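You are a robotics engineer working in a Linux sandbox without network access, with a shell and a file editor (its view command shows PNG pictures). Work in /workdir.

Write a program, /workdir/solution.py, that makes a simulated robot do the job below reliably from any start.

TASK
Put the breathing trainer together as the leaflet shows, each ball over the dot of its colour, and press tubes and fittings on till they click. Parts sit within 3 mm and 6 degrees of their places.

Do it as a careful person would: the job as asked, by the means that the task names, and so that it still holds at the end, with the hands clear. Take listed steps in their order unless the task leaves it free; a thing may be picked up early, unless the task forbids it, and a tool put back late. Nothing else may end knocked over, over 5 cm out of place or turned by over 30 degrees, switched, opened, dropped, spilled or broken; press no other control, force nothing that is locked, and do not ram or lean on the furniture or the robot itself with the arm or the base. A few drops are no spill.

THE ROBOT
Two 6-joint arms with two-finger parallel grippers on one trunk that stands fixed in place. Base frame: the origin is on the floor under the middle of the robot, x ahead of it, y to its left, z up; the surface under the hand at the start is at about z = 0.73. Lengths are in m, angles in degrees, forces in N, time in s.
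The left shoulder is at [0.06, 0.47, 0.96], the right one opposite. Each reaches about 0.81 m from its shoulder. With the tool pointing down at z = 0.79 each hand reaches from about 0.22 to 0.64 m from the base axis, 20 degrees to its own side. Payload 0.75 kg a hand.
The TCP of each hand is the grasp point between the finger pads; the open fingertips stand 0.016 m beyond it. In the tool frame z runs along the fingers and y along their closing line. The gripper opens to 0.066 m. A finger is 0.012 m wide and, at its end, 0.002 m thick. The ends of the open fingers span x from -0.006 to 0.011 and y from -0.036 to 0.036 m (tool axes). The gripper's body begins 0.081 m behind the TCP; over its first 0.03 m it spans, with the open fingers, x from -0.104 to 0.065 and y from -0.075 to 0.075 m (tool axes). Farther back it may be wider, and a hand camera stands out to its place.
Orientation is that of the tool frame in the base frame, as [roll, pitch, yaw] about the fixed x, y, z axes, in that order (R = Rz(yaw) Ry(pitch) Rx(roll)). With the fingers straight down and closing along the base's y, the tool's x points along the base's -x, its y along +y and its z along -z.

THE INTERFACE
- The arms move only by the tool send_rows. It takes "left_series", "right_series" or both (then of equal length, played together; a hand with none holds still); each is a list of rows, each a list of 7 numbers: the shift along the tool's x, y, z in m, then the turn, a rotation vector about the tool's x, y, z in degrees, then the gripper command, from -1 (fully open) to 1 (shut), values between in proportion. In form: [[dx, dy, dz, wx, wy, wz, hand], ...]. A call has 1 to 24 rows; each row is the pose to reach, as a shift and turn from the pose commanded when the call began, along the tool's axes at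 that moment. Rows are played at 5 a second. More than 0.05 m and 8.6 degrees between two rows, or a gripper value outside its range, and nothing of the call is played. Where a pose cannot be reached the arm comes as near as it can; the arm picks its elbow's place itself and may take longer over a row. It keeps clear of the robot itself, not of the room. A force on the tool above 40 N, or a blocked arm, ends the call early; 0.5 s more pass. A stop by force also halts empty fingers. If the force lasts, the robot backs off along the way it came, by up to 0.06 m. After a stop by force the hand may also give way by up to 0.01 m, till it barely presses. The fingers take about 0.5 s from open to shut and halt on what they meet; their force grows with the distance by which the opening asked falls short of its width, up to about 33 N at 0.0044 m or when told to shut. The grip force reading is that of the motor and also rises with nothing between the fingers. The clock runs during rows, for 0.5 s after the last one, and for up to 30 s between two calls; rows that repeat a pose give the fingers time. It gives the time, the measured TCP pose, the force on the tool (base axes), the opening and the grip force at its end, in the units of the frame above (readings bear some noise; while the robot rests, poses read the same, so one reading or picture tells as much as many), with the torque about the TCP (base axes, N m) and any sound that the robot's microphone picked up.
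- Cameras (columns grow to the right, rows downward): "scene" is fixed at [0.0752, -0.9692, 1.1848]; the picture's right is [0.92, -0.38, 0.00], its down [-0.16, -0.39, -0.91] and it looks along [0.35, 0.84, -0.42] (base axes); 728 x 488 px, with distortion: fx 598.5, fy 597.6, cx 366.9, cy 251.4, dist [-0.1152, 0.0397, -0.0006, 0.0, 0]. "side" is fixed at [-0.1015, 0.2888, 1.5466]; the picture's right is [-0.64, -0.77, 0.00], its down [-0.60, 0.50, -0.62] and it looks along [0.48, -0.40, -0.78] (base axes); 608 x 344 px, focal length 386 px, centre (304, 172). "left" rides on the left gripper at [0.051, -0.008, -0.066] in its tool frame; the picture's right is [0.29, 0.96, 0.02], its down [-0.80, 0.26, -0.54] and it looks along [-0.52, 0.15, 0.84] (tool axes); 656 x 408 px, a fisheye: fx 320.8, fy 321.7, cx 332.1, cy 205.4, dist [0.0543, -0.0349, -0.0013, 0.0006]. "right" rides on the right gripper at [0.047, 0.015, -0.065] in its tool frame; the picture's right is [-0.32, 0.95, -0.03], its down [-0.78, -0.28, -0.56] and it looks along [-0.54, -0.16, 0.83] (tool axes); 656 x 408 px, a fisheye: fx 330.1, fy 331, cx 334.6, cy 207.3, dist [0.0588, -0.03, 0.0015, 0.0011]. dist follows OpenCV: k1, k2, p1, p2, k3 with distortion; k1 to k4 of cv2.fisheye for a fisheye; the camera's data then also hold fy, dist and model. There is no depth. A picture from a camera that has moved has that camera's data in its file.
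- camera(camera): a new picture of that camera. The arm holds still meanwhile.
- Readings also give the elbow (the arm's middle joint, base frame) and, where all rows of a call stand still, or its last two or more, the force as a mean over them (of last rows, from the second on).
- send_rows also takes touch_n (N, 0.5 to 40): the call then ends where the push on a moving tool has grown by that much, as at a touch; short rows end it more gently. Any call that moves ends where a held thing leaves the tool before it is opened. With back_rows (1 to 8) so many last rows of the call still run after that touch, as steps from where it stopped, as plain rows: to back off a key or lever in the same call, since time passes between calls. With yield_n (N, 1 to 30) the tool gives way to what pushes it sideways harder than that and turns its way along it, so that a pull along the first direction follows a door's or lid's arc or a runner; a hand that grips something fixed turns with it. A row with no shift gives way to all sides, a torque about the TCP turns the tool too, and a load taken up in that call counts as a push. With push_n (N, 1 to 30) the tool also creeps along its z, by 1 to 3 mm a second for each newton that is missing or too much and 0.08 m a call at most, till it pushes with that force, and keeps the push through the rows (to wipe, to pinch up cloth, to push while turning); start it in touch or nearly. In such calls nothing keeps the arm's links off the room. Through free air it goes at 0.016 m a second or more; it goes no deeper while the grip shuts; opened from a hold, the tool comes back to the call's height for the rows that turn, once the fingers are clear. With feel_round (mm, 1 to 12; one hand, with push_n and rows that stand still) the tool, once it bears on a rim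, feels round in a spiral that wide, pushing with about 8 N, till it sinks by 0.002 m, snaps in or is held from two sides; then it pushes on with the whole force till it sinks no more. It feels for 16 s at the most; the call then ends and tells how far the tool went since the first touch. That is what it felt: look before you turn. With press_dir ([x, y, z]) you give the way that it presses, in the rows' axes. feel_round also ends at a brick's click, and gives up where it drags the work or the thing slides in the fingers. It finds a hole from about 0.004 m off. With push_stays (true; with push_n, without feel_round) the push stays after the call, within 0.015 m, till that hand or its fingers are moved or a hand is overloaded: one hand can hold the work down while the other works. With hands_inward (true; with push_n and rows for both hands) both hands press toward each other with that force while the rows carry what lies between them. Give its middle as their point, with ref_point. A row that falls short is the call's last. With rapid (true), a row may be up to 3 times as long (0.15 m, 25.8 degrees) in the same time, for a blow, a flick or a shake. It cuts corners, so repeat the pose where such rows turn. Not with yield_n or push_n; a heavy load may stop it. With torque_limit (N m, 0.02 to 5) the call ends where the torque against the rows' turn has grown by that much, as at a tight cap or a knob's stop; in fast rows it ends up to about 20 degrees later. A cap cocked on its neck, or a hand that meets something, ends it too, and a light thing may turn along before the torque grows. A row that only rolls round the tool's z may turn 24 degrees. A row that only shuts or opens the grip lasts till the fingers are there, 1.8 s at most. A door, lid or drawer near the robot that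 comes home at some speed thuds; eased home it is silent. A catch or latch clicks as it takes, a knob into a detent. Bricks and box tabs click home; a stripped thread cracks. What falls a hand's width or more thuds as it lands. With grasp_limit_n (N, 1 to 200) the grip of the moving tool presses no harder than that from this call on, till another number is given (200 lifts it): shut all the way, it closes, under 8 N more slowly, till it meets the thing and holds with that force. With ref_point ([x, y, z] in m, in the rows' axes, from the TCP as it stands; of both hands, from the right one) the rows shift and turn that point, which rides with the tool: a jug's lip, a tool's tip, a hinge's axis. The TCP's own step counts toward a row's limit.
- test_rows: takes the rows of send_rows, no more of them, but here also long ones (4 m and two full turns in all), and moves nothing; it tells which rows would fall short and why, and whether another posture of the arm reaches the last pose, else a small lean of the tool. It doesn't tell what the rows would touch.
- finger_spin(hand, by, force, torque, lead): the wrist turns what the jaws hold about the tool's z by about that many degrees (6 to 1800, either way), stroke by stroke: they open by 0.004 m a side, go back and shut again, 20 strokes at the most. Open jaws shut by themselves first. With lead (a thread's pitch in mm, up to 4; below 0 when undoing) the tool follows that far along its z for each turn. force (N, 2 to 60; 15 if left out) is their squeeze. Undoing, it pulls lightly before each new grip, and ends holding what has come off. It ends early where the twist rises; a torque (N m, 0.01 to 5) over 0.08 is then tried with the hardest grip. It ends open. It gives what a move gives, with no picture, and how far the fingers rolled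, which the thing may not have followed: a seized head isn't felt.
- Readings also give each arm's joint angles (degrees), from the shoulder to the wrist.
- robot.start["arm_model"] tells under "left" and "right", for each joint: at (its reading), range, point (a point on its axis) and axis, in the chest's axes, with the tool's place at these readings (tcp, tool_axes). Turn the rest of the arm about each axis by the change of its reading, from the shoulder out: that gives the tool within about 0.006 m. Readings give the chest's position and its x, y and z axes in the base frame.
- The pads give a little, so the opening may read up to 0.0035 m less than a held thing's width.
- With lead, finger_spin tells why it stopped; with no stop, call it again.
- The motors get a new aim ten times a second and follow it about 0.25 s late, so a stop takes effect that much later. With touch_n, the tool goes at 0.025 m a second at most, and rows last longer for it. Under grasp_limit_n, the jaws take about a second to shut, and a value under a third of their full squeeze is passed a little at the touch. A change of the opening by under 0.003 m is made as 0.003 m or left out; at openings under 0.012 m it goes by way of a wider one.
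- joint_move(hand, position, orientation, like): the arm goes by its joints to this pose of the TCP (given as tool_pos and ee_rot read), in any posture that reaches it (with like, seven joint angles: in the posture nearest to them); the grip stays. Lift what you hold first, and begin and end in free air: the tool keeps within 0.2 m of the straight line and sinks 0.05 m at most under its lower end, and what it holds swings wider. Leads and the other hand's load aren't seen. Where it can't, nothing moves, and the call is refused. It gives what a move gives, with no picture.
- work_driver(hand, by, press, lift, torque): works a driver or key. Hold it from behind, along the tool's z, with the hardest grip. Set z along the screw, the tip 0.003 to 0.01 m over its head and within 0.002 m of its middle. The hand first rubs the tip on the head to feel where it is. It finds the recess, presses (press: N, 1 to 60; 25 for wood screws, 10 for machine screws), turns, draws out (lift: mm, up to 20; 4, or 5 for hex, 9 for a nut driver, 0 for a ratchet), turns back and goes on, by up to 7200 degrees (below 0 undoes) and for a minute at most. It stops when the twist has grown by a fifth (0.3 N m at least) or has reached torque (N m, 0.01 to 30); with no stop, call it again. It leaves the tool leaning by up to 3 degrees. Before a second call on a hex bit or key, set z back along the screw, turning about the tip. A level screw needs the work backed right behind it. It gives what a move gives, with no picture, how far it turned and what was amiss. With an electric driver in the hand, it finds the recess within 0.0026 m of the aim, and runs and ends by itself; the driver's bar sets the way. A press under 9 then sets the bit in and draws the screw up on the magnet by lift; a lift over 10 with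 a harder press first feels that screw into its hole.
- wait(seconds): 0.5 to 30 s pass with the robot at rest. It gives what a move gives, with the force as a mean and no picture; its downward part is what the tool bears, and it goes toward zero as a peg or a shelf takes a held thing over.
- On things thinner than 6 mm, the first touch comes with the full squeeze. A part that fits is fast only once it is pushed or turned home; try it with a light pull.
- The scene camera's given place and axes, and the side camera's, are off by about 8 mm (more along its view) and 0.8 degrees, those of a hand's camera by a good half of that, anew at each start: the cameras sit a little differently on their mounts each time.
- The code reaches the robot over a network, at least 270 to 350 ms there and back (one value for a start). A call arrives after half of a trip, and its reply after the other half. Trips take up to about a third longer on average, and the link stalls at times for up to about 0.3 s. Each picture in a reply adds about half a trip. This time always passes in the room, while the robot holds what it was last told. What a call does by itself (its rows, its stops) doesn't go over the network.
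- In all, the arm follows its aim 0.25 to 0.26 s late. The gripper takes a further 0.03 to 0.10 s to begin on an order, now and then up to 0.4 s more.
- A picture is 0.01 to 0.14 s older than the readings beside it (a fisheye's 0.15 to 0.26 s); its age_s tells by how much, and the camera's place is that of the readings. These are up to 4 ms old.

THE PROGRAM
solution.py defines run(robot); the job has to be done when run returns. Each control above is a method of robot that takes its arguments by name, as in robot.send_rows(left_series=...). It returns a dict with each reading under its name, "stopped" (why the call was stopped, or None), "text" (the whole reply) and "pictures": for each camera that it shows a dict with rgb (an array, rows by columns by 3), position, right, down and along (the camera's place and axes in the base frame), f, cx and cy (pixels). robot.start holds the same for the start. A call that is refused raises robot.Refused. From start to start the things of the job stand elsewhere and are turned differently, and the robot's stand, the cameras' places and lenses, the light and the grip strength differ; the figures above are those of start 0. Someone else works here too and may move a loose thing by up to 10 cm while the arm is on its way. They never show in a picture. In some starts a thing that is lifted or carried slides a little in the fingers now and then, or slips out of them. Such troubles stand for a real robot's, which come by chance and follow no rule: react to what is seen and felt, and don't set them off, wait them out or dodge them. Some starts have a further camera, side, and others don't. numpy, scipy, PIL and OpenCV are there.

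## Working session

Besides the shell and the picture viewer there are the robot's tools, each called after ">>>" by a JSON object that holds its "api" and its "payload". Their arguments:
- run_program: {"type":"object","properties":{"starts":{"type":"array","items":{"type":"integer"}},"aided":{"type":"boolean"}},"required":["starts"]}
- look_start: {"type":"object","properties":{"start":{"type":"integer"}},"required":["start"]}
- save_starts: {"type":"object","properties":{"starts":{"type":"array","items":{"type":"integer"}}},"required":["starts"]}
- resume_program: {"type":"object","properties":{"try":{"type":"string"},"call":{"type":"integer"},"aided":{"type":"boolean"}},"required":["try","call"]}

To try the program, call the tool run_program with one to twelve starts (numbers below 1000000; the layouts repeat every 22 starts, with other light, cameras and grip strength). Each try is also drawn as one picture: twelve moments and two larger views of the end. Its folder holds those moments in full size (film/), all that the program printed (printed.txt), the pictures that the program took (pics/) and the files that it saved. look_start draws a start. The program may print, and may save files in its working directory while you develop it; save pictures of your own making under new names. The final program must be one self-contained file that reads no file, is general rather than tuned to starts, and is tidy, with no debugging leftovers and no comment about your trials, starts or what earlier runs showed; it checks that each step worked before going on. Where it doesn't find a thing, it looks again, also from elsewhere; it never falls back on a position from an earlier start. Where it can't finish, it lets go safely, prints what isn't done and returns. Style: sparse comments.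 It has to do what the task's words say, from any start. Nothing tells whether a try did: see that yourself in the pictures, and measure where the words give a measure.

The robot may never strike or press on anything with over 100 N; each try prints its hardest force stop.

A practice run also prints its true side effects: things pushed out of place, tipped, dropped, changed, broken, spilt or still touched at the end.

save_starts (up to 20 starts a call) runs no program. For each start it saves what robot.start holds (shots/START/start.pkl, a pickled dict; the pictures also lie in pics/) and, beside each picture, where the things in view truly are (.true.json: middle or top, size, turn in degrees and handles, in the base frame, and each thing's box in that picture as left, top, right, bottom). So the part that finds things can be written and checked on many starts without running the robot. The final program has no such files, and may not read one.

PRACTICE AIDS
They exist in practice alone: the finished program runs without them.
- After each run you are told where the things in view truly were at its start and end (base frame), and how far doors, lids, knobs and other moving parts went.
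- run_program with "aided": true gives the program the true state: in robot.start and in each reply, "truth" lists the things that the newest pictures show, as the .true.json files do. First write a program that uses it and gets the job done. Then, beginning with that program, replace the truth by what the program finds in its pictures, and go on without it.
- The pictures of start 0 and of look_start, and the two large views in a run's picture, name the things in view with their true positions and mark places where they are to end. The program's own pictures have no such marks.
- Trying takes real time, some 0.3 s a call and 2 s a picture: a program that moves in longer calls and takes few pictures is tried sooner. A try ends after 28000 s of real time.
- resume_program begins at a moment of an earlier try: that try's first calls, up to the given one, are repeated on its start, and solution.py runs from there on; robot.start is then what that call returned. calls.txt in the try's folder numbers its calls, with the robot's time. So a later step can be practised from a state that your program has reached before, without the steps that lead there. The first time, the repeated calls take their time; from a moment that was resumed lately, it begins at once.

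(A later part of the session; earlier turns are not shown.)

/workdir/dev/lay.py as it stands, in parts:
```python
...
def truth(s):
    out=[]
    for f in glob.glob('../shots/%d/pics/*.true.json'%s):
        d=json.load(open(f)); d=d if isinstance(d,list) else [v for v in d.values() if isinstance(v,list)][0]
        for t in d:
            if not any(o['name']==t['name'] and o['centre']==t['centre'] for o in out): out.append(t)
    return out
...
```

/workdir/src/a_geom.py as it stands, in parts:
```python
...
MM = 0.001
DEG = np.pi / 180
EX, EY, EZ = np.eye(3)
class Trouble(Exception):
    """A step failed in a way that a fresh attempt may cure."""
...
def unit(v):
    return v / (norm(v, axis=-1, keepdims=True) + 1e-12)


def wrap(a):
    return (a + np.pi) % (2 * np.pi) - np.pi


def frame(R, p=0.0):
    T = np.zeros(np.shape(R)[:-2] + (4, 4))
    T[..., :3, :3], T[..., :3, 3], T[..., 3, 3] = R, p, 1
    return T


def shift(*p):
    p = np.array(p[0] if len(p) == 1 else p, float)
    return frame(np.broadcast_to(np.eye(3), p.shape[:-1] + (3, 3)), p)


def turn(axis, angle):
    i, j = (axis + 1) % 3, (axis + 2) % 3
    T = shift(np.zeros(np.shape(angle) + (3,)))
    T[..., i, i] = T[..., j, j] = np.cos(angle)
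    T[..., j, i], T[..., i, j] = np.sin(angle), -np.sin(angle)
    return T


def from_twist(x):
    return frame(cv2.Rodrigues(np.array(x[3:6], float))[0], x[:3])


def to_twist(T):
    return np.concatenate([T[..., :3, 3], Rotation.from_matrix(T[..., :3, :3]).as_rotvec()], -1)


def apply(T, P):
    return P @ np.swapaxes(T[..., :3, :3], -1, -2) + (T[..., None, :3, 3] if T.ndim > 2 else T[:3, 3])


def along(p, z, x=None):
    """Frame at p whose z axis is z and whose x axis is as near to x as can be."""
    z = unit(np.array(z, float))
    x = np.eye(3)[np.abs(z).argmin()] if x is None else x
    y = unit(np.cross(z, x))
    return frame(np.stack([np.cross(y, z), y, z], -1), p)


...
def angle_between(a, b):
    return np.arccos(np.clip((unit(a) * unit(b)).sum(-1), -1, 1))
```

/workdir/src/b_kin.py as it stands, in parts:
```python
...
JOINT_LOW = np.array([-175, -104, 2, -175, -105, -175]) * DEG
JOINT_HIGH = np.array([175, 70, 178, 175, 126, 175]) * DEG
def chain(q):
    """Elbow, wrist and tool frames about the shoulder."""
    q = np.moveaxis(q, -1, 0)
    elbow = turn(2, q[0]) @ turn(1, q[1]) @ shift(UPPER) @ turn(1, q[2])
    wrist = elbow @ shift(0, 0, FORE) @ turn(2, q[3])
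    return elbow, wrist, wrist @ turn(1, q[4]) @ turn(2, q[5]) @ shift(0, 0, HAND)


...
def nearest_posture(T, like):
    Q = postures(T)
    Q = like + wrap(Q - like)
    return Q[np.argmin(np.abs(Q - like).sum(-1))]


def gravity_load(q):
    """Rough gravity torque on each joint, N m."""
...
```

View /workdir/tmp/a.png

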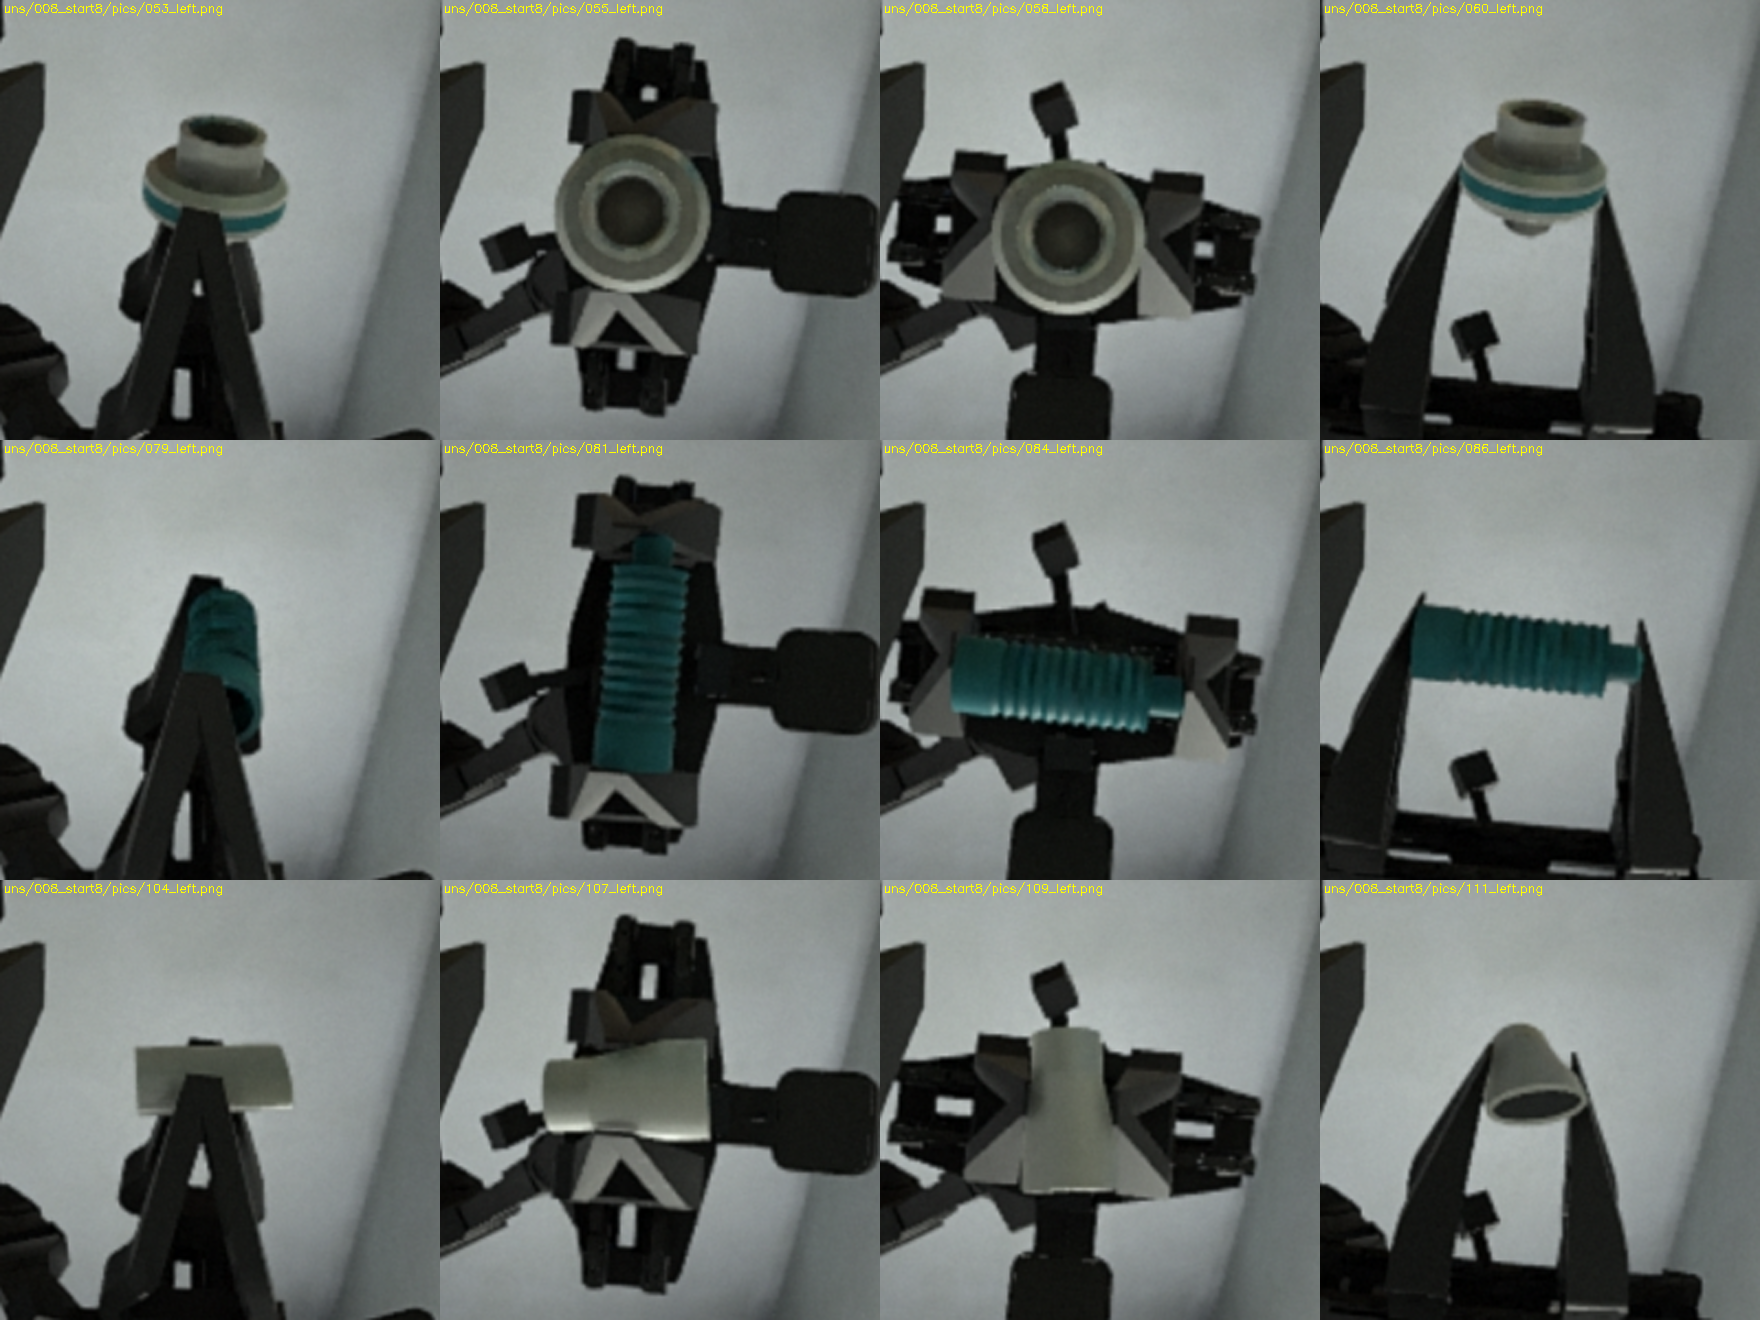

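View /workdir/tmp/b.png

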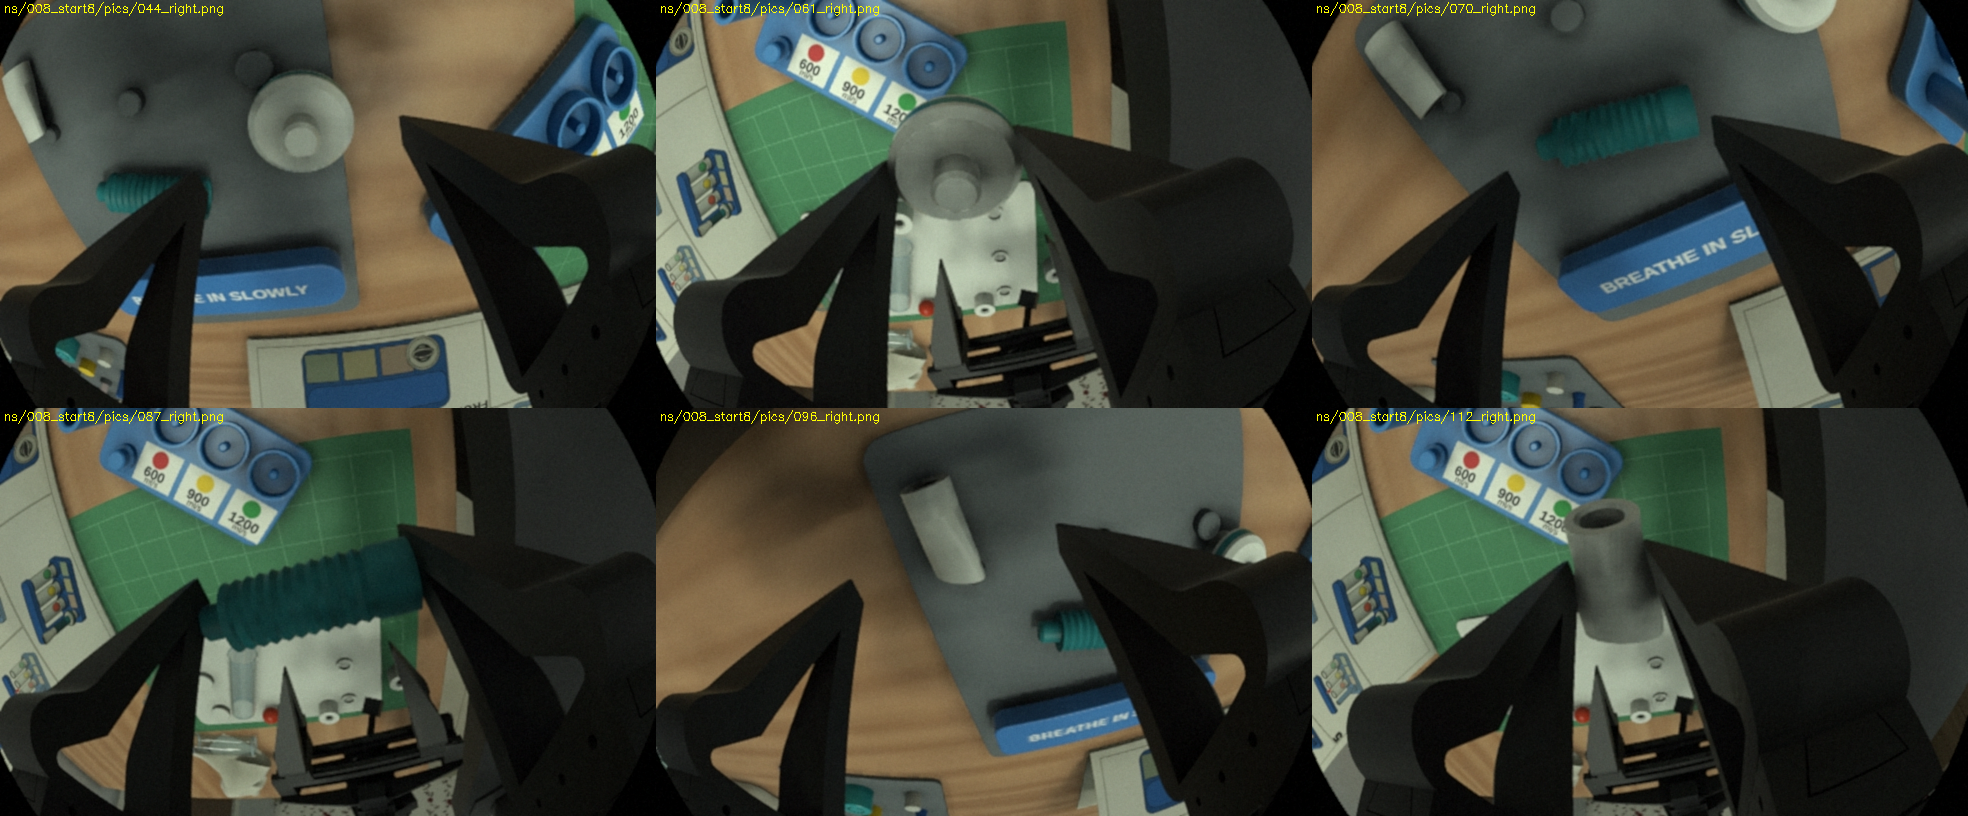

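```bash
cd /workdir/src && cat > c_arm.py <<'E'

# ---------------------------------------------------------------- one arm

SAG = np.array([0, 0.14, 0.122, 0.7, 0.7, 0]) * DEG
PLAY = np.array([0.1, 0.24, 0.1, 0.2, 0.22, 0.24]) * DEG
DRAG = np.array([0, 0.075, 0.08, 0.3, 0.5, 0]) * DEG
FINGERTIP = np.array([3.7, 0, 17.3]) * MM
WIDEST = 0.066


class Arm:
    """Poses are those of the point between the fingertips, corrected by the calibration."""

    def __init__(self, robot, side):
        self.robot, self.side = robot, side
        start, model = robot.start, robot.start["arm_model"][side]
        up = np.sign(model["axis"][0][2])
        self.mirror = np.array([up, 1, 1, up, 1, up])
        self.shoulder = shift(np.add(model["point"][1], start["chest position"]))
        self.calibrate(np.zeros(24))
        self.heading, self.learned = np.ones(6), np.zeros((2, 6))
        self.jaw, self.held, self.sounds, self.stopped = -1.0, None, [], None
        self.note(start)
        self.command = self.q.copy()
        self.eye = inv(self.shoulder @ chain(self.q)[2] @ shift(FINGERTIP)) @ camera_frame(start["pictures"][side])

    def calibrate(self, x):
        self.offset, self.flex = x[:6], x[6:12]
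        self.root, self.tip = self.shoulder @ from_twist(x[12:18]), shift(FINGERTIP) @ from_twist(x[18:24])

    def pose(self, q=None):
        q = self.q if q is None else q
        return self.root @ chain(q + self.offset + self.flex * gravity_load(q))[2] @ self.tip

    def postures(self, T):
        q = postures(inv(self.root) @ T @ inv(self.tip)) - self.offset
        return q - self.flex * gravity_load(q)

    def solve(self, T, like=None):
        like = self.q if like is None else like
        Q = like + wrap(self.postures(T) - like)
        return Q[np.argmin(np.abs(Q - like).sum(-1))]

    def note(self, reply):
        get = lambda key: np.array(reply[self.side + "_" + key], float)
        read = frame(Rotation.from_euler("xyz", get("ee_rot"), degrees=True).as_matrix(), get("tool_pos"))
        joints = np.delete(get("joint angles"), 2) * DEG * self.mirror
        q = nearest_posture(inv(self.shoulder) @ read, joints)
        self.q = q if np.abs(q - joints).max() < 2 * DEG else joints
        self.gap, self.force = float(get("finger_gap")), get("ft_force")
        self.stopped, self.text = reply["stopped"], reply["text"]

    def lag(self, q, heading):
        """How far the joints come to rest from their command."""
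        load = gravity_load(q)
        return SAG * load - heading * (PLAY + DRAG * np.abs(load)) + np.where(heading > 0, *self.learned)

    def learn(self, moved):
        miss = np.clip(self.q - self.command - self.lag(self.q, self.heading), -0.3 * DEG, 0.3 * DEG)
        self.learned[(self.heading < 0).astype(int), np.arange(6)] += 0.6 * miss * moved

    def swing(self, q):
        moved = np.abs(q - self.q) > 0.3 * DEG
        heading = np.where(moved, np.sign(q - self.q), self.heading)
        command = q - self.lag(q, heading)
        T = self.shoulder @ chain(command)[2]
        self.note(self.robot.joint_move(
            hand=self.side, position=T[:3, 3].tolist(), like=np.insert(command * self.mirror / DEG, 2, 0).tolist(),
            orientation=Rotation.from_matrix(T[:3, :3]).as_euler("xyz", degrees=True).tolist()))
        self.command, self.heading = command, heading
        if not self.stopped:
            self.learn(moved)

    def play(self, commands, **options):
        """Sends joint commands as rows; true if they all ran."""
        for first in range(0, len(commands), 24):
            part = np.array(commands[first:first + 24])
            rows = to_twist(inv(chain(self.command)[2]) @ chain(part)[2])
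            rows = np.column_stack([rows[:, :3], rows[:, 3:] / DEG, np.full(len(rows), self.jaw)])
            self.note(self.robot.send_rows(**{self.side + "_series": rows.tolist()}, **options))
            self.command = part[-1]
            if self.stopped:
                self.command = self.q - self.lag(self.q, self.heading)
                return False
        return True

    def glide(self, T, speed=0.08, **options):
        """Straight move with the joints' play taken up beforehand; true unless it was stopped."""
        A = self.pose()
        d = to_twist(inv(A) @ T)
        n = int(np.ceil(max(norm(d[:3]) / (0.2 * speed), norm(d[3:]) / (5 * DEG), 1)))
        u = np.arange(1, n + 1) / n
        path = [self.q]
        for k in u + 0.7 * u * (1 - u):
            path.append(self.solve(A @ from_twist(d * k), path[-1]))
        path = np.array(path)
        if not np.isfinite(path).all():
            raise Trouble("out of reach")
        moved = np.abs(path - self.q).max(0) > 0.03 * DEG
        commands = []
        for a, b in zip(path, path[1:]):
            heading = np.where(moved & (np.abs(b - a) > 0.02 * DEG / n), np.sign(b - a), self.heading)
            if not commands and (heading != self.heading).any():
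                commands.append(np.where(heading != self.heading, a - self.lag(a, 0.7 * heading), self.command))
            commands.append(np.where(moved, b - self.lag(b, heading), self.command))
            self.heading = heading
        done = self.play(commands + commands[-1:], **options)
        if done:
            self.learn(moved)
        return done

    def open(self, gap, **options):
        self.jaw = float(np.clip(1 - 2 * gap / WIDEST, -1, 1))
        self.play([self.command] * 3, **options)

E
cat > d_view.py <<'E'

# ---------------------------------------------------------------- pictures

def camera_frame(picture):
    axes = np.array([picture["right"], picture["down"], picture["along"]]).T
    return frame(Rotation.from_matrix(axes).as_matrix(), picture["position"])


def sample(image, uv, how=cv2.INTER_LINEAR):
    """Image values at any array of pixel positions; zero outside."""
    flat = uv.reshape(-1, 2).astype(np.float32)
    padded = np.concatenate([flat, np.zeros((-len(flat) % 1024 + 1024, 2), np.float32)]).reshape(-1, 1024, 2)
    out = cv2.remap(image, padded, None, how)
    return out.reshape(-1, *image.shape[2:])[:len(flat)].reshape(*uv.shape[:-1], *image.shape[2:])


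class View:
    """A hand camera's picture with the arm's state at the time."""

    def __init__(self, picture, arm):
        self.rgb, self.arm, self.q, self.gap = picture["rgb"], arm, arm.q.copy(), arm.gap
        self.f, self.c = np.array([picture["f"], picture["fy"]]), np.array([picture["cx"], picture["cy"]])
        self.k = picture["dist"]
        self.maps = {}
        self.place()

    def place(self):
        self.T = self.arm.pose(self.q) @ self.arm.eye

    def bend(self, t2):
        k = self.k
        return 1 + t2 * (k[0] + t2 * (k[1] + t2 * (k[2] + t2 * k[3])))

    def project(self, P):
        r = np.hypot(P[..., 0], P[..., 1]) + 1e-9
        t = np.minimum(np.arctan2(r, P[..., 2]), 1.5)
        return P[..., :2] * (t * self.bend(t * t) / r)[..., None] * self.f + self.c

    def pixels(self, P):
        return self.project(apply(inv(self.T), P))

    def rays(self, uv):
        m = (np.asarray(uv, float) - self.c) / self.f
        t = r = norm(m, axis=-1, keepdims=True) + 1e-9
        for _ in range(8):
            t = r / self.bend(t * t)
        return np.concatenate([m * np.sin(t) / r, np.cos(t)], -1) @ self.T[:3, :3].T

    def at_height(self, uv, z):
        d = self.rays(uv)
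        return self.T[:3, 3] + d * (z - self.T[2, 3]) / np.minimum(d[..., 2:], -0.05)

E
cat > ../dev/log.py <<'E'

import pickle as _pk, time as _time, traceback as _tb, zlib as _zl
np.set_printoptions(precision=2, suppress=True, linewidth=200)
LOG = []
class Logged:
    def __init__(s, r): s._r = r; s.start = r.start; s.Refused = r.Refused; LOG.append(dict(n='start', kw={}, r=dict(r.start))); s.truth = r.start.get('truth')
    def __getattr__(s, n):
        def call(**kw):
            try: r = getattr(s._r, n)(**kw)
            except s.Refused as e:
                LOG.append(dict(n=n, kw=kw, refused=str(e))); raise
            LOG.append(dict(n=n, kw=kw, r=dict(r)))
            if r.get('truth'): s.truth = r['truth']
            return r
        return call
def mark(n, **kw): LOG.append(dict(n='mark', what=n, **kw))
def dump(): _pk.dump(LOG, open('log.pkl', 'wb'))
def run(robot):
    try: main(Logged(robot))
    except Exception: _tb.print_exc()
    dump()
E
cat > ../dev/xs.py <<'E'

def aim(arm, p, dist, dirs, xmax=0.58):
    """survey pose: p seen in the clear part of the picture"""
    ray = unit(arm.eye[:3, :3] @ np.array([0, -0.27, 1.0])); H = along(arm.eye[:3, 3], ray, EX); best = None
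    for d in dirs:
        for roll in np.arange(0, 360, 15) * DEG:
            T = along(p - unit(np.array(d)) * dist, d, EX) @ turn(2, roll) @ inv(H)
            for q in arm.postures(T):
                if not np.isfinite(q).all() or (q < JOINT_LOW + .15).any() or (q > JOINT_HIGH - .15).any() or q[2] < .7 or abs(q[4]) < .3: continue
                pts = apply(T, np.array([[0, 0, 0], [-.11, 0, -.12], [.06, 0, -.08], [0, .08, -.1], [0, -.08, -.1], [0, 0, -.22]]))
                if (pts[:, 0] > xmax + .4 * (pts[:, 2] - .95)).any() or pts[:, 2].min() < .89 or np.hypot(*(pts[0, :2] - arm.shoulder[:2, 3])) < .17: continue
                c = np.abs(q - arm.q)[3:].sum() * .1 + angle_between(np.array(d, float), np.array(dirs[0], float)) * 3 + abs(q[3]) * .2 + abs(wrap(roll - np.pi)) * .15
                if best is None or c < best[0]: best = (c, q)
    return None if best is None else best[1]
def cone(d0):
    F = along(np.zeros(3), d0)[:3, :3]
    return [F @ [np.sin(t * DEG) * np.cos(a * DEG), np.sin(t * DEG) * np.sin(a * DEG), np.cos(t * DEG)] for t in (0, 10, 20, 30, 40) for a in (range(0, 360, 45) if t else [0])]
def main(robot):
    arms = {s: Arm(robot, s) for s in ('left', 'right')}
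    b = np.array([t for t in robot.start['truth'] if 'base' in t['name']][0]['centre']); b[2] = .76
    def shot(a, tag, p, dist, d0):
        q = aim(a, np.array(p), dist, cone(d0))
        if q is None: print('none', tag, p); return
        try: a.swing(q)
        except robot.Refused as e:
            print('refused', str(e)[:150]); a.swing((a.q + q) / 2); a.swing(q)
        a.note(robot.wait(seconds=.5)); mark(tag, side=a.side, q=a.q); robot.camera(camera=a.side)
    park = lambda a: a.swing(np.array([0.2 * np.sign(a.shoulder[1, 3]), -.2, 1.7, 0, 1.5, 0]))
    park(arms['right'])
    for s, pts in (('left', [(.33, .27), (.55, .30), (.46, .15), (.60, .08), (.33, .02)]), ('right', [(.32, -.44), (.50, -.42), (.50, -.17), (.33, -.17)])):
        a = arms[s]
        for p in pts: shot(a, 'survey', (*p, .74), .33, (0.1, 0, -1))
        r = unit((b - a.shoulder[:3, 3]) * [1, 1, 0]); t = np.cross(EZ, r)
        for d, dist in ((-EZ, .26), (.7 * r - EZ, .24), (.4 * r + .6 * t - EZ, .25), (.4 * r - .6 * t - EZ, .25)): shot(a, 'base', b, dist, d)
        park(a)
E
cd .. && cat src/a_geom.py src/b_kin.py src/c_arm.py src/d_view.py dev/xs.py dev/log.py > solution.py && cat > dev/fake.py <<'E'
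import pickle,sys,numpy as np
sys.path.insert(0,'/workdir')
class Fake:
    class Refused(Exception): pass
    def __init__(s,n):
        from lay import truth
        s.start=pickle.load(open('/workdir/shots/%d/start.pkl'%n,'rb')); s.start['truth']=truth(n); s.r=dict(s.start)
    def joint_move(s,hand,position,orientation,like):
        s.r[hand+'_tool_pos']=position; s.r[hand+'_ee_rot']=orientation; s.r[hand+'_joint angles']=like; print(hand,np.round(position,2),np.round(like)); return s.r
    def wait(s,**k): return s.r
    def camera(s,**k): return s.r
if __name__=='__main__':
    import solution; solution.main(Fake(int(sys.argv[1])))
E
cd dev && time python fake.py 11
```

```text
right [ 0.38 -0.53  1.1 ] [-12. -13.   0.  97.   0.  86.  -0.]
left [0.33 0.28 1.  ] [ 27.  -0.   0. 104.  16.  84.  25.]
left [0.54 0.32 1.  ] [ 9. 27.  0. 66. 22. 85. 53.]
left [0.46 0.16 1.  ] [ 32.  37.   0.  49.  16. 101.  35.]
left [0.57 0.1  0.99] [ 33.  43.   0.  40.   9.  72. 123.]
left [0.33 0.03 1.01] [52. 33.  0. 54. 18. 93. 54.]
left [ 0.47 -0.07  0.93] [ 49.  46.   0.  52.  20.  46. 100.]
left [ 0.46 -0.09  0.91] [ 53.  51.   0.  44.   7.  50. 109.]
left [ 0.43 -0.09  0.94] [ 57.  47.   0.  48.  -2.  49. 100.]
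left [ 0.51 -0.03  0.9 ] [ 40.  50.   0.  54.  44.  47. 111.]
left [0.38 0.53 1.09] [-11. -12.   0.  97.  -0.  86.  -0.]
right [ 0.31 -0.45  0.99] [ -0.  -7.   0. 114.   7.  90.  -1.]
right [ 0.49 -0.43  0.99] [-1. 24.  0. 71. 12. 98. 15.]
right [ 0.49 -0.18  0.99] [ 27.  39.   0.  45.  17. 101.  45.]
right [ 0.32 -0.18  1.  ] [40. 11.  0. 89. 15. 86. 39.]
right [ 0.51 -0.15  0.94] [28. 36.  0. 62. 22. 76. 85.]
right [ 0.47 -0.18  0.92] [29. 24.  0. 86. 21. 60. 19.]
right [ 0.51 -0.21  0.91] [ 26.  30.   0.  77.  13.  65. -97.]
right [ 0.43 -0.1   0.91] [ 50.  33.   0.  71. -14.  73.  52.]
right [ 0.38 -0.54  1.09] [-11. -12.   0.  97.  -0.  86.  -0.]
real	0m7.624s
user	0m6.667s
sys	0m0.202s
```

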